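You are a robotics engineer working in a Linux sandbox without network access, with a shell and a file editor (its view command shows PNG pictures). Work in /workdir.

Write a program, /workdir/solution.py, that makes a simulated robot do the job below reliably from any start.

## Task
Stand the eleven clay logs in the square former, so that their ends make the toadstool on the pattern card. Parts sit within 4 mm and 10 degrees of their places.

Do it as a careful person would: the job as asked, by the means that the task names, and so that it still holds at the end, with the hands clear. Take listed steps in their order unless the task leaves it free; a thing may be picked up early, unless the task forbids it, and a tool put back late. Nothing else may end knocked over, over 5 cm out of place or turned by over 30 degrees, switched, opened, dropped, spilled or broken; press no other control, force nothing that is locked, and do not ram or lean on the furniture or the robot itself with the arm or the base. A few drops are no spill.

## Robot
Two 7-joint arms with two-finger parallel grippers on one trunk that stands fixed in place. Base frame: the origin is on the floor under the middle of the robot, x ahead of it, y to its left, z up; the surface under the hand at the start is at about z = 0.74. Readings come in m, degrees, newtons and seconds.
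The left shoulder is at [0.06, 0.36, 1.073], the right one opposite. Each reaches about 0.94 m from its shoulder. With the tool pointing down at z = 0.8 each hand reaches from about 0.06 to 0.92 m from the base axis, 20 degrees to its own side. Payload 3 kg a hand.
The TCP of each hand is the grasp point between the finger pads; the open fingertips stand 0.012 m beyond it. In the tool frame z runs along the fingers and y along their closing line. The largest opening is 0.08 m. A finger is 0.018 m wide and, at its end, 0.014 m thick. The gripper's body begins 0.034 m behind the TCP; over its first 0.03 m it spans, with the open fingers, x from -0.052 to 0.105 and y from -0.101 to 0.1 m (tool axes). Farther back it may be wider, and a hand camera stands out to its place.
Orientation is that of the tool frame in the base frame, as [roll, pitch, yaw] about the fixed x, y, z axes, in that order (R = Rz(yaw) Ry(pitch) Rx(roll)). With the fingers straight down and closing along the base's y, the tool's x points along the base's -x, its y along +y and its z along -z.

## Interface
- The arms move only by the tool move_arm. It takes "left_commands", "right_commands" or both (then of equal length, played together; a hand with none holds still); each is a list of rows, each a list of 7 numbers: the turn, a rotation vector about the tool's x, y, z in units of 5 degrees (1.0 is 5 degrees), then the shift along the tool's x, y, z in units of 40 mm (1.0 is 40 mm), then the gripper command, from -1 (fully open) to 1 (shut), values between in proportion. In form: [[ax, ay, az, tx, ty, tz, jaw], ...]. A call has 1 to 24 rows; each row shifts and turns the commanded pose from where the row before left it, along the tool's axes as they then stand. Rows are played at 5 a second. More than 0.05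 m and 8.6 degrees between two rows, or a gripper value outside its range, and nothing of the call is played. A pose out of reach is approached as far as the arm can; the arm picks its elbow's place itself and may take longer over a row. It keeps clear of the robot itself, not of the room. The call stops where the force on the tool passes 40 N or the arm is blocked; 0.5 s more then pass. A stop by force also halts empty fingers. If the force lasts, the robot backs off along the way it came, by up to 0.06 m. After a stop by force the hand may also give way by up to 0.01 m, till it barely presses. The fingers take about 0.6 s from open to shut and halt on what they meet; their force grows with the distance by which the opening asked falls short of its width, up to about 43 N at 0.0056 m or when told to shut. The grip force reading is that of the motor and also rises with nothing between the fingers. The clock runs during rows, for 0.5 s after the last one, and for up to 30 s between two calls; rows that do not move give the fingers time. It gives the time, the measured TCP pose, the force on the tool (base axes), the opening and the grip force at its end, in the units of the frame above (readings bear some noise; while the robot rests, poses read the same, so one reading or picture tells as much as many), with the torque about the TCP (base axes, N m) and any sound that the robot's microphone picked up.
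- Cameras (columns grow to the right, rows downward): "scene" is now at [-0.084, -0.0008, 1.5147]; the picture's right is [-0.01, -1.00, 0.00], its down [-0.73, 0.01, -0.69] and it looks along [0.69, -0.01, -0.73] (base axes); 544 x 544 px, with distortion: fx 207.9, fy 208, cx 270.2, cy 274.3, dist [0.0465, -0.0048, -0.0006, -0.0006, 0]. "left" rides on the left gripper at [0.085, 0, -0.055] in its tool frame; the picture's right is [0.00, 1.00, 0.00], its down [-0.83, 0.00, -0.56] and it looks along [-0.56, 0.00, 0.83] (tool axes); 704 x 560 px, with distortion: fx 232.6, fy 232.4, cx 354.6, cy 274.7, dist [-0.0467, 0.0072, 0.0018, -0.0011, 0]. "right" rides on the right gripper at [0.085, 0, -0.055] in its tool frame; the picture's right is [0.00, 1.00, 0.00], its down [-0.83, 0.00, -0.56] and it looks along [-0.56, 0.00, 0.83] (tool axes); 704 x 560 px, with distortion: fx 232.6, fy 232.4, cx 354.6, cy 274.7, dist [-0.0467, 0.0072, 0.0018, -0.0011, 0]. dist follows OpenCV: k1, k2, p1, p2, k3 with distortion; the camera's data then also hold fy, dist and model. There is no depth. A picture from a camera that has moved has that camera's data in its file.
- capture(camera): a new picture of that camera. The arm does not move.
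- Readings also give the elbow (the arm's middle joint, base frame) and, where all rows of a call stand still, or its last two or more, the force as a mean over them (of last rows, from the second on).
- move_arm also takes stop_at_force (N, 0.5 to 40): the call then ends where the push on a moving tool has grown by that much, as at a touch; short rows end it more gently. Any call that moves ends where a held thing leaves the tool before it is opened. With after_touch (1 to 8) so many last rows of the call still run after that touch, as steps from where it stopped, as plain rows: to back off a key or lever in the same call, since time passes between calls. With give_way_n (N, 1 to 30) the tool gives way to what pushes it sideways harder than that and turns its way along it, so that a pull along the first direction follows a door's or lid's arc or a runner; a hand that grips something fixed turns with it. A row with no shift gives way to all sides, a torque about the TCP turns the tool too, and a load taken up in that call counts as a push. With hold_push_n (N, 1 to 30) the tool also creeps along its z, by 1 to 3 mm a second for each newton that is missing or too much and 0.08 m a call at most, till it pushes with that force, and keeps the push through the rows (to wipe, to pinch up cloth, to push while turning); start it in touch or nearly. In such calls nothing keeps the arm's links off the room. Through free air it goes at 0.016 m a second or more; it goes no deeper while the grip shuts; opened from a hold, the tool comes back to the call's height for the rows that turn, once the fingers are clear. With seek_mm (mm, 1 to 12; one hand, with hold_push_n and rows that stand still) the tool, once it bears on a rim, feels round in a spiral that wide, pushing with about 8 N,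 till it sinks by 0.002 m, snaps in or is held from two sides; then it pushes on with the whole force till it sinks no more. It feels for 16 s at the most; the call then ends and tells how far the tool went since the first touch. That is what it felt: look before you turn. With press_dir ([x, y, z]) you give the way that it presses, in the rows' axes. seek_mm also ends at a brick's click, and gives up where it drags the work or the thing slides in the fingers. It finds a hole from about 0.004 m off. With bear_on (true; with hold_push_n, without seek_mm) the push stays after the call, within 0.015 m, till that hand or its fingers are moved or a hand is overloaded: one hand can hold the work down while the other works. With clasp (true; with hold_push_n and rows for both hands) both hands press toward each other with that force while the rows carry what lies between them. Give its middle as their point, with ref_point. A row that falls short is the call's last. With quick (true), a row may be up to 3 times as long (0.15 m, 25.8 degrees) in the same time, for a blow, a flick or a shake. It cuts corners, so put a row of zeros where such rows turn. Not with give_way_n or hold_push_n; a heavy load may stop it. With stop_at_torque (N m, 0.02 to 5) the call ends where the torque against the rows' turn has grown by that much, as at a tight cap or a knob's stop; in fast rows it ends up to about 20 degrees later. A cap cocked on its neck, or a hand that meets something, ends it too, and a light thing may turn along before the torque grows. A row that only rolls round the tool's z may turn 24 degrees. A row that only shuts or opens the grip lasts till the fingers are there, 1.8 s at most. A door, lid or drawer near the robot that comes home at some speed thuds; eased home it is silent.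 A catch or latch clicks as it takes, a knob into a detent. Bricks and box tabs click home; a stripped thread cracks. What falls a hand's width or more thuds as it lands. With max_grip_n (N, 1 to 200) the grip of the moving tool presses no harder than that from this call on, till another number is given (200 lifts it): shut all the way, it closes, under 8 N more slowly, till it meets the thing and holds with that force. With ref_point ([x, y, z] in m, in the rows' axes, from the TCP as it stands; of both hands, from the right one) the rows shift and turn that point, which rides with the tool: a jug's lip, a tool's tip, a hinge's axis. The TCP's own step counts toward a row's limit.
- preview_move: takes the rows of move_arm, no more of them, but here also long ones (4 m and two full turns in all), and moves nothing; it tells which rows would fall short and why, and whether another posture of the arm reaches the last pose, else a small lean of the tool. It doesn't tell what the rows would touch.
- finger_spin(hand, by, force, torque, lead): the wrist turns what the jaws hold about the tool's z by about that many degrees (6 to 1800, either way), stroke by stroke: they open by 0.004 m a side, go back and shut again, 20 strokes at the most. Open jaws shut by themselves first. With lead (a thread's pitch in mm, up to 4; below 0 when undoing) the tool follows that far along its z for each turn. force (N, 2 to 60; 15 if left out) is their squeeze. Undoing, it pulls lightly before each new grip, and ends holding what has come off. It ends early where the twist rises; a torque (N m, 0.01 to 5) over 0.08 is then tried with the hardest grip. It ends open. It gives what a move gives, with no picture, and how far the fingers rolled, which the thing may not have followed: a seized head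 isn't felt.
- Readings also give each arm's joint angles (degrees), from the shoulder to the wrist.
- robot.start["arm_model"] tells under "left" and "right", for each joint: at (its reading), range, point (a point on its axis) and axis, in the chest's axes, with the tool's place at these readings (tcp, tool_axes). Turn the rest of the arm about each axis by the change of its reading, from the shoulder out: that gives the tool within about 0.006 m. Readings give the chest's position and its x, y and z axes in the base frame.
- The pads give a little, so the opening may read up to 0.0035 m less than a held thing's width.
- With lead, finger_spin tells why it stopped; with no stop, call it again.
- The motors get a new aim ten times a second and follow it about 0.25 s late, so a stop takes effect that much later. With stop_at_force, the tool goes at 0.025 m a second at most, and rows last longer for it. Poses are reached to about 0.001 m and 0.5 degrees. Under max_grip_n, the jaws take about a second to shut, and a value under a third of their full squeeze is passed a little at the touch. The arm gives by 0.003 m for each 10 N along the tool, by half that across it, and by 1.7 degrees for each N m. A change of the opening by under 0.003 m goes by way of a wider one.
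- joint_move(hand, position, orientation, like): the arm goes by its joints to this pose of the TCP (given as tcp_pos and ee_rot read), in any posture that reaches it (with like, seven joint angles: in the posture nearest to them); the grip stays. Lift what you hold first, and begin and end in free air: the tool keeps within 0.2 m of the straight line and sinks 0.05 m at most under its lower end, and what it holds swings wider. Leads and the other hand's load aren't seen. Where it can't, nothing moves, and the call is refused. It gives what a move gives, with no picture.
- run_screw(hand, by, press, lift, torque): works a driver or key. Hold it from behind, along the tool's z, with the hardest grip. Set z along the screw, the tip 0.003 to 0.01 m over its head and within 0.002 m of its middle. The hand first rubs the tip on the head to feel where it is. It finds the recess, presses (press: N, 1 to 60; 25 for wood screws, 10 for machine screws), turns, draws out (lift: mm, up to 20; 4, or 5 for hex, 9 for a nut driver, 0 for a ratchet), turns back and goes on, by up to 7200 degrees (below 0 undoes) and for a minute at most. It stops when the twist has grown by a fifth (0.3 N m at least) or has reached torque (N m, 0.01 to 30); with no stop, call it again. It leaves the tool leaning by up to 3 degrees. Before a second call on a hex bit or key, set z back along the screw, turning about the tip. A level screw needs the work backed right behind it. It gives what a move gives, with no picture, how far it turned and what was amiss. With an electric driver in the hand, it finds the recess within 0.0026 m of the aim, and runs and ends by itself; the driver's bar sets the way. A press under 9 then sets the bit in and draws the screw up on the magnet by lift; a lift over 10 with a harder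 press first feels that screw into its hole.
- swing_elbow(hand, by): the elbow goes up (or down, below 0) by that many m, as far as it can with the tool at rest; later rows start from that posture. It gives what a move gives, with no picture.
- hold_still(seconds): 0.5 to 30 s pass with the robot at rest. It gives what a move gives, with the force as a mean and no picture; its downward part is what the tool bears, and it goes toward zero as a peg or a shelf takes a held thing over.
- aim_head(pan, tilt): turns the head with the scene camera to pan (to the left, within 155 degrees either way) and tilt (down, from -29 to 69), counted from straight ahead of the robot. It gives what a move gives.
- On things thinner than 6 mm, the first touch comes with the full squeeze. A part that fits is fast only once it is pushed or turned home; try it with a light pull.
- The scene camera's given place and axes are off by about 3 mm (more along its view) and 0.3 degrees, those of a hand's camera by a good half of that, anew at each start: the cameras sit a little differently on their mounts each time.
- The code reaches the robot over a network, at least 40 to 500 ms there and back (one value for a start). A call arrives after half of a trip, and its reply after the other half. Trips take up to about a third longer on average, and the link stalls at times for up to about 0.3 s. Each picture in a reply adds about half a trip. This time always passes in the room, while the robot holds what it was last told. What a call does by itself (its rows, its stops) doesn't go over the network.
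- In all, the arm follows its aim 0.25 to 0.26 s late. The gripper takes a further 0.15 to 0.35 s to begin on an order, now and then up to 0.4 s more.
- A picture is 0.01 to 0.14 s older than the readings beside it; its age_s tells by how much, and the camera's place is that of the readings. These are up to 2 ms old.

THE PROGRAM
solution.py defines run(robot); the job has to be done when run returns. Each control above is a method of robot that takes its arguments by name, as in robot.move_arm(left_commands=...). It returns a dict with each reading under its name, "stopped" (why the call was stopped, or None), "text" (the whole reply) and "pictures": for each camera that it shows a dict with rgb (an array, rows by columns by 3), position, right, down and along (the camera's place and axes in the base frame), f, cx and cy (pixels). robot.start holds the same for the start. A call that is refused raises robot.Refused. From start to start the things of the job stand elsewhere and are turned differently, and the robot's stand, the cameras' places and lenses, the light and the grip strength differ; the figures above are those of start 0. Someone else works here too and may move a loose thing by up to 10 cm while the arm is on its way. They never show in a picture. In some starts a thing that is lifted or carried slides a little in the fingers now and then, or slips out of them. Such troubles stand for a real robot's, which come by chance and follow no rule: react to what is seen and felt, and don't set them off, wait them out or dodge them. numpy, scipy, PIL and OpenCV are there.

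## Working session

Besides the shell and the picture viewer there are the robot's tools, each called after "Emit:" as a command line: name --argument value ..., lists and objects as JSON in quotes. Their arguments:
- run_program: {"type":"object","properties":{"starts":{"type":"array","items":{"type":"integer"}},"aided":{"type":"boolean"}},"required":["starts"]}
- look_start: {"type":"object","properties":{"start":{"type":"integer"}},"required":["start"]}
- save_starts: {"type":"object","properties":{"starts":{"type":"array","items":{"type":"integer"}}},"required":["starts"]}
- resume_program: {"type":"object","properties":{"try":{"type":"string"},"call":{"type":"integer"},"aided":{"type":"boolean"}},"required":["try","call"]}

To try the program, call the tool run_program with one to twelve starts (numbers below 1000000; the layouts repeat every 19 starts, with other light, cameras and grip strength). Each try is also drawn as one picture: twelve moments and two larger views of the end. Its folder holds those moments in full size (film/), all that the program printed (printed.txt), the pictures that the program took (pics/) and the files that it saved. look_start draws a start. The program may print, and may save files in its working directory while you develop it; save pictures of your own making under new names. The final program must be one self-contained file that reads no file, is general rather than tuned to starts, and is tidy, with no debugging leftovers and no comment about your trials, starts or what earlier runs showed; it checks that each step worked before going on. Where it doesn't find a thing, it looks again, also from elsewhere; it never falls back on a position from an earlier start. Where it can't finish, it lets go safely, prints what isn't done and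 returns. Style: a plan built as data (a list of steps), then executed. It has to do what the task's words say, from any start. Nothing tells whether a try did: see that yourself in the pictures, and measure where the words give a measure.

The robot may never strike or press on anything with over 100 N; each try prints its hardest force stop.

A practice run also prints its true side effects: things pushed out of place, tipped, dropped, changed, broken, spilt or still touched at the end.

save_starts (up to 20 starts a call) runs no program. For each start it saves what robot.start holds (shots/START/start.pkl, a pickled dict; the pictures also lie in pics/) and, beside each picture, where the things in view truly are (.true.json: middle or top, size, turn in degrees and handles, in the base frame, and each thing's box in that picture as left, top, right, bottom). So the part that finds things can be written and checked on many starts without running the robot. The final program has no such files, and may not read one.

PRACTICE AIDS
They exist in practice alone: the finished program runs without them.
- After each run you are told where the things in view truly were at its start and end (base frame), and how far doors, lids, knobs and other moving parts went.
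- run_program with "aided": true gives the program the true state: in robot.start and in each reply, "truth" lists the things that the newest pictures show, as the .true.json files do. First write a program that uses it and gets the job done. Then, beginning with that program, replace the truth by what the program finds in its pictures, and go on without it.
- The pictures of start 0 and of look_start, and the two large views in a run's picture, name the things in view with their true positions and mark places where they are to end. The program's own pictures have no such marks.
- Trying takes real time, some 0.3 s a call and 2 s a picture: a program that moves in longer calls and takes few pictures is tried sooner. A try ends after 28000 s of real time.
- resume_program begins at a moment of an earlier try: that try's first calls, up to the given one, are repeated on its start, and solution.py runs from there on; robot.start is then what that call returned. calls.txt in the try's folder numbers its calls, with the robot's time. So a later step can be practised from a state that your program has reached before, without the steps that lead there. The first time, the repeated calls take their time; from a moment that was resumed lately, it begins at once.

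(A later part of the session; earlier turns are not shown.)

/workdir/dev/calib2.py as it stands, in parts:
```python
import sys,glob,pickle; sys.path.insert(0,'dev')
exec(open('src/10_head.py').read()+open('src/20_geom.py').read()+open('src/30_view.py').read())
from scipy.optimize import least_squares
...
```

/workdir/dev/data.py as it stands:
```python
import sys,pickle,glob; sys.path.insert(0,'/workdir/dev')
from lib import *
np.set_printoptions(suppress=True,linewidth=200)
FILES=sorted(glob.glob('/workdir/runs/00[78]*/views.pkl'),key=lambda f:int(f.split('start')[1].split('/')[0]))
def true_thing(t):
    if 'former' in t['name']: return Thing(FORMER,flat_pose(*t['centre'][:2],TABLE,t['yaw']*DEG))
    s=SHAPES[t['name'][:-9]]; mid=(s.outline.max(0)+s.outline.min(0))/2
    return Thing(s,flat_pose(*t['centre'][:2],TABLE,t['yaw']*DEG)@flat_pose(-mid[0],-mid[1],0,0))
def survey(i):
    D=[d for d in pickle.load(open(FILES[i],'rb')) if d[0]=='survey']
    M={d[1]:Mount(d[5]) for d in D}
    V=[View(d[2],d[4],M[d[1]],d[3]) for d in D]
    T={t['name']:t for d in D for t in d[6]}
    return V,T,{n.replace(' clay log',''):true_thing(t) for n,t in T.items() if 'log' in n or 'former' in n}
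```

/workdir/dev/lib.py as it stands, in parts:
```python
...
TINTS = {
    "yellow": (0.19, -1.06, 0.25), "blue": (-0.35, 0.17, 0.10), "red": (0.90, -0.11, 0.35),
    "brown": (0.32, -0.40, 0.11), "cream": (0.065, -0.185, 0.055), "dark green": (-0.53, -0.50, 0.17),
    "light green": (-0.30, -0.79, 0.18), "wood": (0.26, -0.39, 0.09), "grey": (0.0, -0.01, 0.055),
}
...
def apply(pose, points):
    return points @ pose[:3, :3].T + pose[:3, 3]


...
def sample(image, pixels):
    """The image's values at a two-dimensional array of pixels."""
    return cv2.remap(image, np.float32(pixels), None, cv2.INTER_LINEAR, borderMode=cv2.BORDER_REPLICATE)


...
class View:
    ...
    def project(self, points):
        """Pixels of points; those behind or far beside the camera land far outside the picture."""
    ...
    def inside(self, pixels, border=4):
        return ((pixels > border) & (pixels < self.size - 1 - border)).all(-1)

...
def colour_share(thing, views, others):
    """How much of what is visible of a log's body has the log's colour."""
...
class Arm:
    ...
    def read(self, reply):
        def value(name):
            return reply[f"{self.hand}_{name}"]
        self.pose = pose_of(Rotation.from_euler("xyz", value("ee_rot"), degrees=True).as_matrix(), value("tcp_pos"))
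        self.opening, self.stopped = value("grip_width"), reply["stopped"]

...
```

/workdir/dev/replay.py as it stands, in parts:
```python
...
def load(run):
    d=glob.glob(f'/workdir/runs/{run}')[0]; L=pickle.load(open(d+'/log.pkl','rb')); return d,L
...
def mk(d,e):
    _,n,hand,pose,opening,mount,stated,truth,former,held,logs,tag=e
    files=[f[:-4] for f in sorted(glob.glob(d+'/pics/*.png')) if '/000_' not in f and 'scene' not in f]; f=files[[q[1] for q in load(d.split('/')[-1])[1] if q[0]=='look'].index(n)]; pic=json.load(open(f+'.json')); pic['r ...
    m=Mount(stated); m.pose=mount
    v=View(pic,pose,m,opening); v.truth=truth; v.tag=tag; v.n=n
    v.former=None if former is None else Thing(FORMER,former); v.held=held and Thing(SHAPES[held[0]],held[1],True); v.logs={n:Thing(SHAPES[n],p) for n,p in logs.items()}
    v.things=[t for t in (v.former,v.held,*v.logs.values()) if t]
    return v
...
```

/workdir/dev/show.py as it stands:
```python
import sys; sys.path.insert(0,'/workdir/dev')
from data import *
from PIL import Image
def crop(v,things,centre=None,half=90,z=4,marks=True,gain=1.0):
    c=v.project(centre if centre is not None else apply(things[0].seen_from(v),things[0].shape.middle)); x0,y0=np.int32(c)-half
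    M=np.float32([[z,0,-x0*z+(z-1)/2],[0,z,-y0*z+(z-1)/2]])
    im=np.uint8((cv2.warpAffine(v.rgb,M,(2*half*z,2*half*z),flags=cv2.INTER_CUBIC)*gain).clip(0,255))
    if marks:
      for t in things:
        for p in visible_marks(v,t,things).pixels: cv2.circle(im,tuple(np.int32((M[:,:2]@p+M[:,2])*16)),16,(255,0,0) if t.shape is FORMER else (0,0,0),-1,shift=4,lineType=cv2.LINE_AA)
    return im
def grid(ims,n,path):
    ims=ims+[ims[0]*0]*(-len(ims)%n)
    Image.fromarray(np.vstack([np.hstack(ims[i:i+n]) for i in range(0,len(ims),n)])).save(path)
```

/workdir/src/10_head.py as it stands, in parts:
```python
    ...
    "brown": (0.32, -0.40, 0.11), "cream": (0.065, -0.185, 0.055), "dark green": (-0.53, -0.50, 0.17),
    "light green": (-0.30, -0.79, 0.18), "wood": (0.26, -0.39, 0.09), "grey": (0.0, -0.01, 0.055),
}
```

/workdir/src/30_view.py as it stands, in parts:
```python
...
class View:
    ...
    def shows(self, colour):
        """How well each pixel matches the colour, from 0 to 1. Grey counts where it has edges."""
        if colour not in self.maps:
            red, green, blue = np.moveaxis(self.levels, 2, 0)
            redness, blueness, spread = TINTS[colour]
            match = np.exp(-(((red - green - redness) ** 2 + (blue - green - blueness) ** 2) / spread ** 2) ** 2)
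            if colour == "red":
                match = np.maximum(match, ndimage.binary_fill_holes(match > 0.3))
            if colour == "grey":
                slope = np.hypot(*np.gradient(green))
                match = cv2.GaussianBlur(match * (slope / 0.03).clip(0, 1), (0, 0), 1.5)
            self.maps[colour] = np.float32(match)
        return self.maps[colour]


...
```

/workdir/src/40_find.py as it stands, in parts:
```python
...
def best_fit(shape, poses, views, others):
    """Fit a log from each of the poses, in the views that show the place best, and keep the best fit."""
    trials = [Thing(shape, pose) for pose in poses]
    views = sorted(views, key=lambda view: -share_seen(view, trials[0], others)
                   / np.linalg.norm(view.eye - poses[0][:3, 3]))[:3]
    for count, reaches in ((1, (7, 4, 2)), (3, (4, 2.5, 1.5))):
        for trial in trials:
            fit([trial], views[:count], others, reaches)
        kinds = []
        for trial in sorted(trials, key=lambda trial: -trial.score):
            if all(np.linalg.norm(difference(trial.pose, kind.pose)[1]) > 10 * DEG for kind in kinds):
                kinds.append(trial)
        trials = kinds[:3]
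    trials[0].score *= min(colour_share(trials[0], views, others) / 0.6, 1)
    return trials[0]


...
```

```bash
cd /workdir && cat src/70_job.py dev/t_log.py dev/replay.py dev/build.sh dev/colours.py
```

```text
# ---------------------------------------------------------------- the job

SQUEEZE = 20
FOUND = 0.45

# Where the right hand looks from (x, y, z, heading, pitch); the left hand mirrors it. Later rounds look from elsewhere.
LOOKOUTS = [
    [(0.52, -0.33, 1.0, 0, 0), (0.58, -0.19, 0.94, -40, -15), (0.64, -0.10, 0.93, 60, -20), (0.56, -0.08, 0.96, 5, 10)],
    [(0.46, -0.25, 0.97, -30, -20), (0.44, -0.08, 0.96, 30, -20), (0.62, -0.02, 0.96, -20, -10), (0.64, -0.24, 0.97, 15, -15)],
]
PARKED = (0.42, -0.48, 1.02, 0, 0)


class Trouble(Exception):
    """A step did not work, and is to be planned again from what is known now."""


class Job:
    def __init__(self, robot):
        self.arms = [Arm(robot, hand) for hand in HANDS]
        self.holds = {name: upright_holds(shape, self.arms) for name, shape in SHAPES.items()}
        self.card = self.furniture = self.former = self.held = self.busy = None
        self.logs = {}

    # What is known

    def home(self, name, offset=(0, 0), height=FLOOR):
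        return self.former.pose @ flat_pose(*(SHAPES[name].home + offset), height, 0)

    def in_former(self, log):
        return np.abs(apply(inverse(self.former.pose), log.pose[:3, 3])[:2]).max() < INNER

    def is_home(self, name):
        if name not in self.logs:
            return False
        shift, rotation = difference(self.home(name), self.logs[name].pose)
        return np.linalg.norm(shift) < 3.2 * MM and np.linalg.norm(rotation) < 8 * DEG

    def things(self):
        return [thing for thing in (self.former, self.held, *self.logs.values()) if thing]

    def room(self, without=None):
        return Room(self.furniture, [self.former] + [log for name, log in self.logs.items() if name != without])

    def before_card(self, points):
        behind, aside = np.moveaxis((points - self.card.pose[:2, 3]) @ self.card.pose[:2, :2], -1, 0)
        return behind < np.where(np.abs(aside) < CARD_WIDTH / 2, 0, 0.1)

    # Moving

    def go_to(self, arm, x, y, z, heading, pitch):
        goal = tool_pose((x, -arm.side * y, z), -arm.side * heading * DEG, pitch * DEG)
        return arm.move(*(free_way(arm, goal, arm.asked_opening, self.room()) if self.former else [goal]), rest=3)

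    def use(self, arm):
        """Only one arm is over the table at a time."""
        for other in self.arms:
            if other is not arm and self.busy in (other, None):
                self.go_to(other, *PARKED)
        self.busy = arm

    def travel(self, arm, goal):
        self.use(arm)
        if not arm.move(*free_way(arm, goal, arm.asked_opening, self.room()), rest=3):
            raise Trouble(f"the {arm.hand} hand did not arrive ({arm.stopped})")

    # Looking

    def look_around(self, lookouts):
        views = []
        for arm in sorted(self.arms, key=lambda arm: arm is not self.busy):
            self.use(arm)
            arm.asked_opening = MAX_OPENING
            for lookout in lookouts:
                self.go_to(arm, *lookout)
                views.append(arm.look())
        return views

    def survey(self):
        views = self.look_around(LOOKOUTS[0])
        evidence = Evidence(views, WORKSPACE, 4 * MM)
        self.card = Thing(CARD, evidence.search(card_probes(), angles(13, 2, -12))[0][1][0])
        block = Thing(BLOCK, evidence.search(block_probes(), angles(180, 10))[0][1][0])
        self.former = Thing(FORMER, evidence.search(former_probes(), angles(90, 7.5), 1, self.before_card)[0][1][0])
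        fit([self.card, block, self.former], views, (), (12, 8, 5, 3))
        self.furniture = furniture(self.card, block)
        fit([self.former], views, (), (5, 3, 1.5), calibrate=True)
        for names in (["yellow", "brown", "cream", "dark green", "light green"], list(SHAPES)):
            self.logs = find_logs(names, views, [self.former], allowed=self.before_card)
            fit(self.things(), views, (), (6, 4, 2.5, 1.5), calibrate=True)

    def check_former(self, view):
        """Measure the former again; the logs in it go along."""
        before = self.former.pose
        trial = Thing(FORMER, before)
        fit([trial], [view], self.things(), (7, 4, 2.5, 1.5))
        if trial.score < 0.35:
            around = before[:2, 3] + np.array([(-0.2, -0.2), (0.2, 0.2)])
            pose = Evidence([view], around, 3 * MM).search(former_probes(), angles(90, 6), 1, self.before_card)[0][1][0]
            trial.pose = flat_pose(*pose[:3, 3], yaw_of(before) + wrap(yaw_of(pose) - yaw_of(before), math.pi / 2))
            fit([trial], [view], self.things(), (14, 8, 4, 2.5, 1.5))
            if trial.score < 0.35:
                raise Trouble("the former is not where it was")
        for log in self.logs.values():
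            if self.in_former(log):
                log.pose = trial.pose @ inverse(before) @ log.pose
        self.former = trial
        return np.linalg.norm(difference(before, trial.pose)[0])

    def check_log(self, name, view):
        """Measure a standing log again, and make sure that no other turn of it fits the picture better."""
        log = self.logs[name]
        starts = [log.pose @ flat_pose(0, 0, 0, yaw) for yaw in angles(360, 30)]
        found = best_fit(log.shape, starts, [view], self.things())
        if found.score < FOUND:
            around = log.pose[:2, 3] + np.array([(-0.17, -0.17), (0.17, 0.17)])
            del self.logs[name]
            self.logs.update(find_logs([name], [view], self.things(), around, self.before_card))
            raise Trouble(f"the {name} log is not where it was")
        self.logs[name] = found

    # Planning

    def picks(self, name):
        room = self.room(without=name)
        return [(cost, replace(hold, opening=opening))
                for hold in self.holds[name] for cost, opening in [cost_at(hold, self.logs[name].pose, room)]]

    def placings(self, name):
        room = Room(self.furniture, [self.former])
        return [cost_at(hold, self.home(name, height=FLOOR + 8 * MM), room)[0] + 15 * (not hold.firm) for hold in self.holds[name]]

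    def route(self, picks, placings):
        """The cost of the best way into the former, the hold to pick with, and the hold to change to on the way."""
        direct = cheapest((cost + placing + hold.cost, hold) for (cost, hold), placing in zip(picks, placings))
        first = cheapest((cost + hold.cost, hold) for cost, hold in picks)
        second = cheapest((placing + hold.cost, hold) for (_, hold), placing in zip(picks, placings))
        relayed = RELAY_COST + first[0] + second[0]
        return (*direct, None) if direct[0] <= relayed else (relayed, first[1], second[1])

    def choose_turn(self):
        """The former is square, so the picture may face any of its sides: take the one that suits the arms."""
        picks, start, options = {name: self.picks(name) for name in self.logs}, self.former.pose, []
        for yaw in angles(360, 90):
            self.former.pose = start @ flat_pose(0, 0, 0, yaw)
            cost = sum(min(self.route(picks[name], self.placings(name))[0], 60) for name in picks)
            options.append((cost - 3 * self.former.pose[0, 1], self.former.pose))
        self.former.pose = cheapest(options)[1]

    def relay_spot(self, name, first, second):
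        """A free place among the logs where one hold can put the log down and the other can take it up."""
        room, start = self.room(without=name), self.logs[name].pose
        spots = [(x, y) for x in np.arange(0.46, 0.73, 0.025) for y in self.former.pose[1, 3] / 2 + np.arange(-0.15, 0.16, 0.025)
                 if np.linalg.norm(room.points[:, :2] - (x, y), axis=1).min() > 0.055]
        poses = [flat_pose(*spot, TABLE, yaw) for spot in spots for yaw in angles(360, 30)]
        poses.sort(key=lambda pose: first.arm.strain(pose @ first.tool) + second.arm.strain(pose @ second.tool)
                   + 5 * np.linalg.norm(pose[:3, 3] - start[:3, 3]) + 0.2 * np.linalg.norm(difference(start, pose)[1]))
        for pose in poses:
            if cost_at(first, pose, room)[0] + cost_at(second, pose, room)[0] < 2:
                return pose
        raise Trouble("there is no free place to change grip")

    # Handling

    def pick(self, name, hold):
        arm, expected = hold.arm, self.logs[name].pose
        self.use(arm)
        arm.asked_opening = hold.opening
        self.travel(arm, raised(expected @ hold.tool, HOVER))
        self.check_log(name, arm.look())
        log = self.logs[name]
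        shift, rotation = difference(expected, log.pose)
        if np.linalg.norm(shift) > 2.5 * MM or np.linalg.norm(rotation) > 6 * DEG:
            raise Trouble(f"the {name} log stands otherwise than was thought")
        tool = log.pose @ hold.tool
        arm.aim = arm.pose
        if not (arm.move(raised(tool, 12 * MM), tool, rest=1, stop_at_force=5) and arm.settle(tool, 1 * MM, stop_at_force=5)):
            arm.move(raised(arm.aim, HOVER))
            raise Trouble(f"the fingers met something at the {name} log")
        slip = difference(hold.tool, inverse(log.pose) @ arm.pose)[0] @ hold.tool[:3, :3]
        arm.set_opening(0, max_grip_n=SQUEEZE)
        if abs(arm.opening - hold.width + 0.7 * MM) > 2.5 * MM:
            arm.set_opening(hold.opening)
            arm.move(raised(arm.aim, HOVER))
            raise Trouble(f"the {name} log is not as wide in the fingers as it should be")
        self.held = Thing(log.shape, shifted(inverse(hold.tool), -slip * (1, 0, 1)), held=True)
        del self.logs[name]

    def check_held(self, view):
        trial = self.held.moved(self.held.pose)
        fit([trial], [view], self.things(), (5, 3, 1.5), np.array([1 * MM, 1 * MM, 0.01 * MM, 1 * DEG, 0.01 * DEG, 2 * DEG]))
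        if trial.score < FOUND:
            raise Trouble("the log has moved in the fingers")
        self.held = trial

    def let_go(self, arm, resting):
        """Open the fingers a little, lift the hand off the log, and see how it stands."""
        name = self.held.shape.name
        arm.set_opening(min(arm.opening + 7 * MM, MAX_OPENING))
        self.logs[name], self.held = Thing(SHAPES[name], resting), None
        arm.move(raised(arm.aim, 20 * MM))
        arm.asked_opening = MAX_OPENING
        arm.move(raised(arm.aim, 15 * MM), rest=4)
        return arm.look()

    def put_down(self, arm, spot):
        name = self.held.shape.name
        self.travel(arm, raised(spot, LOG_TOPS) @ inverse(self.held.pose))
        self.check_held(arm.look())
        tool = spot @ inverse(self.held.pose)
        arm.move(raised(tool, 4 * MM), stop_at_force=4) and arm.move(raised(tool, -2 * MM), step=1 * MM, stop_at_force=2)
        self.check_log(name, self.let_go(arm, spot))

    def set_in(self, arm):
        """Lower the held log past its neighbours' tops well clear of them, slide it inward, and lower it past the rim."""
        shape = self.held.shape
        outward = unit(shape.home - SHAPES["brown"].home) * 5 * MM
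        corners = shape.outline + shape.home
        off_walls = (-1.3 * MM + INNER - corners.max(0)).clip(max=0) + (1.3 * MM - INNER - corners.min(0)).clip(min=0)

        def tool(offset, height):
            return self.home(shape.name, offset, height) @ inverse(self.held.pose)

        def look():
            view = arm.look()
            self.check_held(view)
            return self.check_former(view)

        self.travel(arm, tool(outward, LOG_TOPS + 8 * MM))
        if look() > 3 * MM:
            self.travel(arm, tool(outward, LOG_TOPS + 8 * MM))
            look()
        arm.aim = arm.pose
        if not arm.move(tool(outward, LOG_TOPS + 3 * MM), tool(outward, RIM + 4 * MM), tool(off_walls, RIM + 4 * MM),
                        step=3 * MM, rest=3, stop_at_force=3):
            raise Trouble(f"the {shape.name} log met something above the rim")
        look()
        arm.settle(tool(off_walls, RIM + 3 * MM), 0.5 * MM, 3, stop_at_force=3)
        room = self.room()
        height = next(height for height in np.arange(FLOOR - 0.5 * MM, LOG_TOPS, 0.5 * MM)
                      if min(room.clearance(tool((0, 0), height), arm.opening + gap) for gap in (0, 7 * MM)) > 1 * MM)
        if not arm.move(raised(arm.aim, -7 * MM), step=1.2 * MM, stop_at_force=3):
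            raise Trouble(f"the {shape.name} log caught on the rim")
        arm.move(tool((0, 0), RIM - 10 * MM), tool((0, 0), height), step=2 * MM, rest=1, stop_at_force=3)
        view = self.let_go(arm, self.home(shape.name))
        self.check_former(view)
        fit([log for log in self.logs.values() if self.in_former(log)], [view], self.things(), (6, 4, 2.5, 1.5))

    def place(self, name):
        _, hold, then = self.route(self.picks(name), self.placings(name))
        if not hold:
            raise Trouble(f"no grip reaches the {name} log")
        if then:
            spot = self.relay_spot(name, hold, then)
            self.pick(name, hold)
            self.put_down(hold.arm, spot)
            raise Trouble("relayed")
        self.pick(name, hold)
        self.set_in(hold.arm)


ORDER = ["brown", "large red", "cream", "small red", "medium red", "small blue", "large blue",
         "dark green", "light green", "yellow", "curved blue"]


def run(robot):
    job = Job(robot)
    job.survey()
    job.choose_turn()
    for name in ORDER:
        for attempt in range(4):
            try:
                job.place(name)
                break
            except Trouble as trouble:
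                print("TROUBLE", trouble)
                if job.held or name not in job.logs:
                    return
    job.go_to(job.busy, *PARKED)

# ------------- development logging
import pickle, time, traceback, sys
LOG=[]; STATE={}
def _true(t):
    if 'former' in t['name']: return flat_pose(*t['centre'][:2],TABLE,t['yaw']*DEG)
    s=SHAPES[t['name'][:-9]]; mid=(s.outline.max(0)+s.outline.min(0))/2
    return flat_pose(*t['centre'][:2],t['centre'][2]-0.02,t['yaw']*DEG)@flat_pose(-mid[0],-mid[1],0,0)
def _d(a,b,per=360):
    s,r=difference(a,b); s=s@a[:3,:3]; r=r@a[:3,:3]; r[2]=wrap(r[2],per*DEG)
    return '(%.1f %.1f %.1f|%.1f %.1f %.1f)'%(*(s*1e3),*(r/DEG))
class Spy:
    def __init__(s,robot): s.r=robot; s.start=robot.start; s.Refused=robot.Refused; s.n=0; s.truth={}
    def move_arm(s,**k):
        s.n+=1; r=s.r.move_arm(**k); h='left' if 'left_commands' in k else 'right'
        LOG.append(('move',s.n,h,r[h+'_tcp_pos'],r[h+'_ee_rot'],r[h+'_grip_width'],r[h+'_wrist_force'],r[h+'_torque'],r['stopped'],r['time']))
        if r['stopped'] or 'sound' in r['text'] or 'thud' in r['text']: print('   #%d'%s.n,'STOP',r['stopped'],r[h+'_tcp_pos'],r[h+'_wrist_force'],[l for l in r['text'].split('\n') if 'sound' in l or 'thud' in l])
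        return r
    def capture(s,**k):
        s.n+=1; r=s.r.capture(**k); s.truth={t['name'].replace(' clay log',''):t for t in r.get('truth',[])}; return r
    def __getattr__(s,k):
        def f(**kw): s.n+=1; return getattr(s.r,k)(**kw)
        return f
def _wrap(cls,name,after=None,before=None):
    f=getattr(cls,name)
    def g(self,*a,**k):
        if before: before(self,*a,**k)
        r=f(self,*a,**k)
        if after: after(self,r,*a,**k)
        return r
    setattr(cls,name,g)
def _cmp(name,pose,per=360):
    t=STATE['spy'].truth.get(name)
    return _d(_true(t),pose,per)+(' tilt%d'%t['tilt'] if t['tilt'] else '') if t else ''
def _look(arm,view):
    job=STATE['job']; spy=STATE['spy']
    LOG.append(('look',spy.n,arm.hand,arm.pose,arm.opening,arm.mount.pose,arm.mount.stated,spy.truth,job.former and job.former.pose,job.held and (job.held.shape.name,job.held.pose),{n:l.pose for n,l in job.logs.items()},sys._getframe(2).f_code.co_name))
_wrap(Arm,'look',_look)
_wrap(Job,'__init__',lambda job,r,*a: STATE.update(job=job))
_wrap(Job,'survey',lambda job,r,*a,**k: print('#%d survey'%STATE['spy'].n,[np.round(a.mount.pose[:3,3]*1e3,1).tolist() for a in job.arms],job.former and round(job.former.score,2),{n:round(l.score,2) for n,l in job.logs.items() if l.score<0.7},len(job.logs)))
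_wrap(Job,'pick',before=lambda job,name,hold: print('#%d pick'%STATE['spy'].n,name,hold.arm.hand,'firm' if hold.firm else 'rough','pitch %.0f'%math.degrees(math.asin(hold.tool[2,0])),'w %.1f'%(hold.width*1e3)),after=lambda job,r,name,hold: print('   width %.1f'%(hold.arm.opening*1e3),_d(inverse(hold.tool),job.held.pose)))
_wrap(Job,'check_log',lambda job,r,name,view: print('   #%d log %.2f'%(STATE['spy'].n,job.logs[name].score),_cmp(name,job.logs[name].pose)))
def _held0(job,view,*a): STATE['h0']=job.held.pose
_wrap(Job,'check_held',lambda job,r,view,*a: print('   #%d held %.2f'%(STATE['spy'].n,job.held.score),'change',_d(STATE['h0'],job.held.pose),'err',_cmp(job.held.shape.name,view.tool@job.held.pose),'at',_d(job.home(job.held.shape.name),view.tool@job.held.pose)),_held0)
_wrap(Job,'check_former',lambda job,r,view: print('      former %.2f moved %.1f'%(job.former.score,r*1e3),_cmp('square cane former',job.former.pose,90)))
def _after_set(job,r,arm):
    print('   #%d in:'%STATE['spy'].n,*['%s %.2f%s'%(n[:7],l.score,_d(job.home(n),l.pose)) for n,l in list(job.logs.items())[-1:]])
    T=STATE['spy'].truth
    print('      true:',*['%s %s%s'%(n[:7],_d(job.home(n),_true(T[n])).replace('.0','').replace(' 0 0','').replace('|0 0',''),'T%d'%T[n]['tilt'] if T[n]['tilt'] else '') for n,l in job.logs.items() if job.in_former(l) and n in T])
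_wrap(Job,'set_in',_after_set)
_run=run
def run(robot):
    spy=STATE['spy']=Spy(robot)
    try: _run(spy)
    except Exception: traceback.print_exc(file=sys.stdout)
    finally: pickle.dump(LOG,open('log.pkl','wb'))
import sys,json,os; sys.path.insert(0,'/workdir/dev')
from show import *
import functools
@functools.cache
def load(run):
    d=glob.glob(f'/workdir/runs/{run}')[0]; L=pickle.load(open(d+'/log.pkl','rb')); return d,L
def look(run,n):
    d,L=load(run); e=[e for e in L if e[0]=='look' and e[1]==n][0]
    return mk(d,e)
def mk(d,e):
    _,n,hand,pose,opening,mount,stated,truth,former,held,logs,tag=e
    files=[f[:-4] for f in sorted(glob.glob(d+'/pics/*.png')) if '/000_' not in f and 'scene' not in f]; f=files[[q[1] for q in load(d.split('/')[-1])[1] if q[0]=='look'].index(n)]; pic=json.load(open(f+'.json')); pic['rgb']=np.array(Image.open(f+'.png').convert('RGB'))
    m=Mount(stated); m.pose=mount
    v=View(pic,pose,m,opening); v.truth=truth; v.tag=tag; v.n=n
    v.former=None if former is None else Thing(FORMER,former); v.held=held and Thing(SHAPES[held[0]],held[1],True); v.logs={n:Thing(SHAPES[n],p) for n,p in logs.items()}
    v.things=[t for t in (v.former,v.held,*v.logs.values()) if t]
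    return v
def full(v,things=(),z=2,gain=1.2):
    im=np.uint8((cv2.resize(v.rgb,None,fx=z,fy=z,interpolation=cv2.INTER_CUBIC)*gain).clip(0,255))
    for t in things:
        for p in visible_marks(v,t,things).pixels: cv2.circle(im,tuple(np.int32(((p+.5)*z-.5)*16)),12,(255,0,255),-1,shift=4,lineType=cv2.LINE_AA)
    return im[:int(470*z)]
#!/bin/bash
cd /workdir; cat src/*.py > dev/lib.py
if [ -n "$1" ]; then cat dev/lib.py $1 > solution.py; else cp dev/lib.py solution.py; fi
import sys; sys.path.insert(0,'dev')
from data import *
import collections
def sil(v,t,shrink=0):
    m=np.zeros(v.rgb.shape[:2],np.uint8)
    for p in t.shape.pieces:
        px=v.project(apply(t.seen_from(v),p))
        if np.abs(px).max()<3000: cv2.fillConvexPoly(m,cv2.convexHull(np.int32(px*16)),1,shift=4)
    return m
def handmask(v):
    ys,xs=np.mgrid[0:560:4,0:704:4]; r=v.rays(np.c_[xs.ravel(),ys.ravel()])
    h=v.fingers.hides(v.tool,v.eye,v.eye+unit(r)*0.3,1.5*MM).reshape(ys.shape)
    return cv2.resize(h.astype(np.uint8),(704,560),interpolation=cv2.INTER_NEAREST)
if __name__=='__main__':
  S=collections.defaultdict(list)
  for i in range(19):
    V,T,G=survey(i)
    line=[]
    for v in V:
        hm=cv2.dilate(handmask(v),np.ones((7,7)))
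        L=np.log(cv2.GaussianBlur(np.float32(v.rgb),(0,0),0.8)+3)
        palm=np.median(L[480:550,100:600].reshape(-1,3),0)
        line.append(np.round([palm[0]-palm[1],palm[2]-palm[1],np.exp(palm[1])],2))
        ms={n:sil(v,t) for n,t in G.items()}
        tot=sum(ms.values())
        for n,m in ms.items():
            k=cv2.erode(((m>0)&(tot==1)&(hm==0)).astype(np.uint8),np.ones((5,5)))>0
            if k.sum()>30:
                c=L[k]-palm; c=c[np.random.choice(len(c),60)]
                S[CELLS[n][0] if n in CELLS else 'former'].append(np.c_[c[:,0]-c[:,1],c[:,2]-c[:,1],c.mean(1),np.full(60,i)])
        for tag,(x0,x1,y0,y1) in {'bg':(0.4,0.78,-0.25,0.2)}.items():
            P=np.c_[np.random.uniform(x0,x1,400),np.random.uniform(y0,y1,400),np.full(400,TABLE)]; px=v.project(P); px=np.int32(px[v.inside(px)])
            px=px[(cv2.dilate(tot,np.ones((7,7)))[px[:,1],px[:,0]]==0)&(hm[px[:,1],px[:,0]]==0)]
            c=L[px[:,1],px[:,0]]-palm; S[tag].append(np.c_[c[:,0]-c[:,1],c[:,2]-c[:,1],c.mean(1),np.full(len(c),i)])
    print(i,*line)
  S={k:np.vstack(v) for k,v in S.items()}
  for k,c in S.items(): print(k,np.round(np.percentile(c[:,:3],[2,16,50,84,98],axis=0).T,2).tolist())
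  im=np.full((1000,1500,3),255,np.uint8)
  col={'bg':(150,150,150),'former':(0,0,0),'yellow':(220,200,0),'blue':(0,100,255),'red':(255,0,0),'brown':(130,70,20),'cream':(255,0,255),'dark green':(0,100,0),'light green':(0,230,0)}
  for k in col:
    for a,b,_,_ in S[k][::(3 if k=='bg' else 1)]: cv2.circle(im,(int(600+a*450),int(250-b*450)),1,col[k],-1)
  cv2.imwrite('v/col.png',im[...,::-1])
```

```bash
cd /workdir && export OMP_NUM_THREADS=1 && cat runs/010_start12/calls.txt | tail -20; cat runs/010_start12/printed.txt; cat > dev/e7.py <<'E'
import sys; sys.path.insert(0,'dev')
from replay import *
d,L=load('010*'); e=[e for e in L if e[0]=='look'][-1]; v=mk(d,e)
for n,t in v.logs.items():
    px=v.project(apply(t.pose,np.vstack([t.shape.core]))); ok=v.inside(px)&(sample(v.clear,px[None])[0]>.5)
    if ok.sum()<5: continue
    c=sample(v.levels,px[None])[0][ok]
    top=t.shape.core[ok][:,2]>0.03
    print(n,TINTS[t.shape.colour],np.round(np.percentile(np.c_[c[:,0]-c[:,1],c[:,2]-c[:,1],c[:,1]],[10,50,90],axis=0).T,2).tolist(), round(colour_share(t,[v],v.things),2))
E
python dev/e7.py
```

```text
1 2.5 s move_arm
2 4.9 s move_arm
3 5.3 s capture
4 8.1 s move_arm
5 8.4 s capture
6 12.6 s move_arm
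7 12.9 s capture
8 16.1 s move_arm
9 16.5 s capture
10 20.3 s move_arm
11 22.6 s move_arm
12 22.9 s capture
13 25.7 s move_arm
14 26.0 s capture
15 30.1 s move_arm
16 30.4 s capture
17 33.7 s move_arm
18 34.0 s capture
19 68.6 s move_arm
20 68.9 s capture
#18 survey [[83.2, 1.0, -54.0], [84.3, 3.0, -57.0]] 0.61 {} 11
#18 pick brown right firm pitch 0 w 11.0
TROUBLE the brown log is not where it was
small blue (-0.35, 0.17, 0.1) [[-0.35, -0.33, -0.29], [0.17, 0.19, 0.19], [-0.86, -0.47, -0.12]] 0.94
brown (0.32, -0.4, 0.11) [[0.26, 0.27, 0.3], [-0.33, -0.26, -0.24], [-0.75, -0.47, -0.38]] 0.24
light green (-0.3, -0.79, 0.18) [[-0.3, -0.29, -0.25], [-0.82, -0.77, -0.63], [-0.78, -0.47, 0.06]] 0.85
yellow (0.19, -1.06, 0.25) [[0.19, 0.2, 0.21], [-1.13, -1.08, -0.96], [-0.75, -0.41, -0.06]] 0.94
cream (0.065, -0.185, 0.055) [[0.06, 0.07, 0.07], [-0.14, -0.14, -0.13], [0.06, 0.07, 0.08]] 0.53
```

```bash
cd /workdir && export OMP_NUM_THREADS=1 && python - <<'E'
import re
p='src/30_view.py'; s=open(p).read()
s=s.replace('''            redness, blueness, spread = TINTS[colour]
            match = np.exp(-(((red - green - redness) ** 2 + (blue - green - blueness) ** 2) / spread ** 2) ** 2)
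''','''            *tint, spread = TINTS[colour]
            seen = np.dstack([red - green, blue - green])
            strength = (seen @ tint / np.dot(tint, tint)).clip(SHEEN, 1)
            match = np.exp(-(((seen - strength[..., None] * tint) ** 2).sum(2) / spread ** 2) ** 2)
''')
open(p,'w').write(s)
p='src/10_head.py'; s=open(p).read()
s=s.replace('''"grey": (0.0, -0.01, 0.055),
}
''','''"grey": (0.0, -0.01, 0.055),
}
SHEEN = 0.78  # where clay mirrors a lamp, this share of its colour is left
''')
open(p,'w').write(s)
E
dev/build.sh dev/t_log.py; python dev/e7.py; cat dev/e4.py; (python dev/e4.py 0 > /tmp/a0 & python dev/e4.py 1 > /tmp/a1; wait; cat /tmp/a0 /tmp/a1)
```

```text
small blue (-0.35, 0.17, 0.1) [[-0.35, -0.33, -0.29], [0.17, 0.19, 0.19], [-0.86, -0.47, -0.12]] 0.98
brown (0.32, -0.4, 0.11) [[0.26, 0.27, 0.3], [-0.33, -0.26, -0.24], [-0.75, -0.47, -0.38]] 0.9
light green (-0.3, -0.79, 0.18) [[-0.3, -0.29, -0.25], [-0.82, -0.77, -0.63], [-0.78, -0.47, 0.06]] 0.98
yellow (0.19, -1.06, 0.25) [[0.19, 0.2, 0.21], [-1.13, -1.08, -0.96], [-0.75, -0.41, -0.06]] 0.97
cream (0.065, -0.185, 0.055) [[0.06, 0.07, 0.07], [-0.14, -0.14, -0.13], [0.06, 0.07, 0.08]] 0.96
import sys,time; sys.path.insert(0,'dev')
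from data import *
def err(a,b,per=360): s,r=difference(a,b); return round(np.linalg.norm(s)*1e3,1),round(wrap(r[2]/DEG,per))
for i in range(int(sys.argv[1]),19,2):
    V,T,G=survey(i); t0=time.time()
    E=Evidence(V,WORKSPACE,4*MM)
    c=Thing(CARD,E.search(card_probes(),angles(13,2,-12))[0][1][0]); fit([c],V,(),(12,8,5,3))
    front=lambda g:(g-c.pose[:2,3])@c.pose[:2,0]<0
    f=Thing(FORMER,E.search(former_probes(),angles(90,7.5),1,front)[0][1][0]); fit([f],V,(),(12,8,5)); fit([f],V,(),(5,3,1.5),calibrate=True)
    L=find_logs(['yellow','brown','cream','dark green','light green'],V,[f],allowed=front); fit([f,*L.values()],V,(),(6,4,2.5,1.5),calibrate=True)
    L=find_logs(list(SHAPES),V,[f],allowed=front); s0={n:t.score for n,t in L.items()}
    fit([f,*L.values()],V,(),(4,2.5,1.5),calibrate=True)
    print(i,round(f.score,2),*err(f.pose,G['square cane former'].pose,90),'|',*[f"{s0[n]:.2f}/{L[n].score:.2f}"+('' if e[0]<1.5 and abs(e[1])<4 else f' BAD {n} {e}') if n in L else 'MISSING '+n for n in SHAPES for e in [err(L[n].pose,G[n].pose) if n in L else 0]],round(time.time()-t0,1),flush=True)
0 0.66 0.7 0 | 0.90/0.89 0.83/0.82 0.87/0.89 0.88/0.90 0.85/0.88 0.89/0.89 0.90/0.93 0.71/0.71 0.75/0.81 0.88/0.88 0.92/0.90 35.8
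2 0.71 0.5 0 | 0.84/0.85 0.79/0.82 0.91/0.91 0.89/0.89 0.89/0.90 0.92/0.94 0.92/0.90 0.79/0.80 0.95/0.93 0.90/0.92 0.88/0.90 28.6
4 0.67 0.5 0 | 0.89/0.88 0.84/0.82 0.90/0.91 0.85/0.88 0.90/0.90 0.87/0.91 0.85/0.91 0.78/0.80 0.88/0.86 0.92/0.91 0.93/0.93 27.6
6 0.7 0.3 0 | 0.89/0.92 0.88/0.89 0.86/0.85 0.88/0.87 0.87/0.88 0.85/0.82 0.87/0.89 0.81/0.82 0.91/0.90 0.92/0.91 0.87/0.88 27.0
8 0.69 0.1 0 | 0.85/0.86 0.81/0.79 0.90/0.91 0.84/0.85 0.88/0.88 0.84/0.84 0.90/0.92 0.82/0.83 0.94/0.93 0.91/0.91 0.92/0.91 27.4
10 0.63 0.4 -1 | 0.86/0.86 0.89/0.90 0.82/0.84 0.90/0.88 0.91/0.88 0.87/0.89 0.89/0.92 0.68/0.69 0.83/0.85 0.87/0.87 0.86/0.85 31.7
12 0.63 0.3 0 | 0.80/0.84 0.75/0.76 0.76/0.77 0.91/0.90 0.89/0.87 0.87/0.88 0.85/0.84 0.80/0.75 0.94/0.92 0.91/0.88 0.91/0.90 35.4
14 0.67 0.3 0 | 0.89/0.88 0.77/0.80 0.87/0.86 0.94/0.92 0.89/0.88 0.87/0.88 0.92/0.92 0.69/0.76 0.94/0.90 0.93/0.92 0.90/0.91 46.6
16 0.61 0.7 0 | 0.77/0.83 0.67/0.74 0.85/0.83 0.84/0.85 0.81/0.85 0.91/0.88 0.93/0.93 0.70/0.68 0.90/0.92 0.80/0.82 0.91/0.89 49.0
18 0.6 0.5 0 | 0.86/0.86 0.80/0.86 0.83/0.89 0.90/0.86 0.84/0.89 0.95/0.94 0.93/0.93 0.75/0.75 0.93/0.93 0.90/0.92 0.83/0.88 49.5
1 0.67 0.7 0 | 0.85/0.88 0.81/0.85 0.87/0.86 0.86/0.88 0.86/0.86 0.91/0.91 0.94/0.93 0.82/0.75 0.86/0.87 0.89/0.92 0.87/0.91 36.7
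3 0.62 0.4 0 | 0.82/0.80 0.78/0.83 0.86/0.87 0.87/0.85 0.86/0.87 0.85/0.84 0.89/0.91 0.55/0.49 BAD cream (np.float64(1.1), 108) 0.91/0.88 0.92/0.89 0.87/0.88 28.3
5 0.64 0.3 0 | 0.89/0.87 0.89/0.89 0.82/0.81 0.92/0.92 0.92/0.91 0.81/0.83 0.86/0.87 0.84/0.87 0.95/0.93 0.89/0.90 0.93/0.90 30.6
7 0.62 0.7 0 | 0.83/0.84 0.82/0.79 0.86/0.85 0.90/0.87 0.83/0.86 0.92/0.91 0.87/0.90 0.78/0.79 0.88/0.91 0.90/0.91 0.87/0.88 28.0
9 0.66 0.2 0 | 0.82/0.83 0.86/0.88 0.89/0.89 0.82/0.90 0.82/0.87 0.82/0.82 0.84/0.88 0.69/0.69 0.80/0.83 0.90/0.90 0.89/0.88 28.7
11 0.62 0.5 0 | 0.78/0.81 0.78/0.81 0.82/0.85 0.81/0.83 0.82/0.83 0.92/0.92 0.94/0.91 0.81/0.79 0.82/0.88 0.93/0.91 0.91/0.90 31.8
13 0.67 0.4 0 | 0.90/0.88 0.84/0.85 0.87/0.87 0.83/0.88 0.85/0.85 0.89/0.91 0.94/0.95 0.79/0.79 0.89/0.92 0.88/0.91 0.90/0.86 34.3
15 0.66 0.6 0 | 0.89/0.86 0.84/0.86 0.82/0.85 0.78/0.83 0.82/0.86 0.94/0.95 0.86/0.85 0.71/0.70 0.90/0.89 0.86/0.88 0.96/0.94 46.8
17 0.69 0.4 0 | 0.92/0.91 0.81/0.86 0.90/0.89 0.89/0.91 0.87/0.89 0.92/0.93 0.93/0.94 0.82/0.83 0.92/0.93 0.93/0.93 0.91/0.91 48.4
```

```bash
cd /workdir && sed -i 's/trials = kinds\[:3\]/trials = kinds[:4]/' src/40_find.py && dev/build.sh dev/t_log.py
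```

```text
(no output)
```

Emit:
run_program --starts '[12]' --aided true

```text
start 12: the program ran to its end; ended at 419 s after 209 calls; force stops 0; side effects: none; picture: runs/011_start12/film.png
truly, at the start (base frame, m): square cane former middle [0.626, -0.081, 0.756], turned 13.0 degrees; dark green clay log middle [0.647, -0.354, 0.76], turned 108.0 degrees; light green clay log middle [0.664, 0.029, 0.76], turned 21.0 degrees; small blue clay log middle [0.483, 0.051, 0.76], turned -127.0 degrees; cream clay log middle [0.745, -0.044, 0.76], turned -153.0 degrees; large blue clay log middle [0.729, -0.193, 0.76], turned -104.0 degrees; brown clay log middle [0.715, 0.034, 0.76], turned -69.0 degrees; small red clay log middle [0.558, -0.18, 0.76], turned 76.0 degrees; large red clay log middle [0.477, -0.104, 0.76], turned -68.0 degrees; medium red clay log middle [0.628, -0.274, 0.76], turned -98.0 degrees; yellow clay log middle [0.592, 0.024, 0.76], turned -167.0 degrees; curved blue clay log middle [0.51, -0.181, 0.76], turned 35.0 degrees; picket fence middle [0.652, 0.257, 0.755], turned -84.0 degrees; blue garden seat middle [0.599, 0.26, 0.755], turned -102.0 degrees; picket fence middle [0.699, 0.257, 0.755], turned -95.0 degrees; baking pin middle [0.622, -0.485, 0.818], turned -90.0 degrees
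truly, at the end (base frame, m): square cane former middle [0.626, -0.081, 0.756], turned 13.0 degrees; dark green clay log middle [0.596, -0.075, 0.77], turned -78.0 degrees; light green clay log middle [0.601, -0.106, 0.77], turned -78.0 degrees; small blue clay log middle [0.614, -0.06, 0.77], turned -75.0 degrees; cream clay log middle [0.612, -0.079, 0.77], turned -77.0 degrees; large blue clay log middle [0.623, -0.103, 0.77], turned -77.0 degrees; brown clay log middle [0.627, -0.082, 0.77], turned -77.0 degrees; small red clay log middle [0.638, -0.052, 0.77], turned -77.0 degrees; large red clay log middle [0.646, -0.075, 0.77], turned -77.0 degrees; medium red clay log middle [0.648, -0.096, 0.77], turned -77.0 degrees; yellow clay log middle [0.644, -0.053, 0.77], turned -76.0 degrees; curved blue clay log middle [0.654, -0.098, 0.77], turned -77.0 degrees; tiny orange toadstool middle [0.432, 0.397, 0.758], turned -90.0 degrees; tiny yellow toadstool middle [0.482, 0.327, 0.758], turned -90.0 degrees; baking pin middle [0.622, -0.485, 0.818], turned -90.0 degrees; garden base middle [0.582, 0.512, 0.753], turned -90.0 degrees
 2|-0 -0 -0.9) small r (-0.2 1.7 2|-0 -0 -2.9) medium  (-0.6 0.3 2|-0 -0 0.1) small b (0.3 2.2 2|-0 -0 0.1) large b (0.7 1.3 2|-0 -0 0.1) dark gr (-0.6 1.9 2|-0 -0 0.1) light g (-0.3 -0.4 2|-0 -0 -0.9)
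#173 pick yellow right firm pitch 0 w 14.9
   #175 log 0.86 (0.6 -0.2 0.0|0.0 0.0 -0.7)
   width 14.3 (0.2 0.2 -0.4|0.0 0.0 0.0)
   #179 held 0.82 change (-0.2 -0.5 0.0|0.1 0.1 -2.0) err (0.3 -0.1 -0.2|0.3 0.3 -1.4) tilt1 at (-3.7 3.0 47.8|0.3 0.3 -2.3)
      former 0.58 moved 0.7 (-0.3 0.0 0.0|0.0 0.0 -0.3)
   #181 held 0.84 change (-0.2 0.0 -0.0|0.2 0.2 0.1) err (-0.4 -0.2 -0.1|-0.1 0.3 -0.9) at (0.1 -0.5 28.9|-0.1 0.3 0.3)
      former 0.53 moved 0.3 (-0.4 0.3 0.0|0.0 0.0 -0.1)
   #186 STOP stopped in row 8 (right hand): the force on the tool changed by as much as was asked; the commanded pose now lies on the row's line, as far along as the tool got [0.6488, -0.0445, 0.8022] [-0.6, -0.1, 1.0] []
      former 0.54 moved 0.1 (-0.5 0.4 0.0|0.0 0.0 -0.1)
   #190 in: yellow 0.83(-1.1 -0.8 -0.0|-0.0 0.0 0.9)
      true: brown (2 1.2 2|-0 -0 2.1) large r (1.2 0.3 2|-0 -0 2.1) cream (-0.8 1.3 2|-0 -0 0.1) small r (2.3 -0.5 2|-0 -0 2.1) medium  (1.2 0.3 2|-0 -0 2.1) small b (-0.1 1.5 2|-0 -0 2.1) large b (0.2 0.8 2|-0 -0 0.1) dark gr (0.1 2.1 2|-0 -0 -0.9) light g (-0.5 0 2|-0 -0 -0.9) yellow (0.2 1.1 2|-0 -0 1.1)
#190 pick curved blue right firm pitch 0 w 14.9
   #192 log 0.88 (0.1 -0.0 0.0|0.0 0.0 0.3)
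   width 14.4 (0.1 -0.1 -0.4|0.0 0.0 0.0)
   #197 held 0.82 change (-0.7 0.1 -0.0|-0.2 0.2 1.3) err (-0.1 -0.4 -0.0|0.2 0.3 0.2) tilt1 at (2.6 4.1 49.0|0.2 0.3 1.4)
      former 0.62 moved 0.5 (-0.0 0.6 0.0|0.0 0.0 0.1)
   #199 held 0.87 change (0.0 0.1 0.0|0.2 -0.2 0.2) err (-0.2 -0.6 0.2|-0.0 -0.2 0.0) at (0.1 -0.2 28.2|-0.0 -0.2 -0.1)
      former 0.56 moved 0.1 (-0.1 0.8 0.0|0.0 0.0 0.2)
   #204 STOP stopped in row 8 (right hand): the force on the tool changed by as much as was asked; the commanded pose now lies on the row's line, as far along as the tool got [0.6625, -0.1033, 0.8024] [-0.7, -0.4, 0.1] []
      former 0.61 moved 0.4 (0.3 0.7 0.0|0.0 0.0 0.2)
   #208 in: curved  0.77(-1.3 1.4 0.0|0.0 -0.0 -0.4)
      true: brown (2.1 -0.5 2|-0 -0 -0.2) large r (-0.5 -0.9 2|-0 -0 -0.2) cream (-0.5 0.6 2|-0 -0 -0.2) small r (0.6 -0.7 2|-0 -0 -0.2) medium  (-0.7 -1.1 2|-0 -0 -0.2) small b (0.2 0.9 2|-0 -0 1.8) large b (0.5 -0.1 2|-0 -0 -0.2) dark gr (0.3 1.4 2|-0 -0 -1.2) light g (-0.3 -0.8 2|-0 -0 -1.2) yellow (0.7 0.5 2|-0 -0 0.8) curved  (0.5 0.1 2|-0 -0 -0.2)
```

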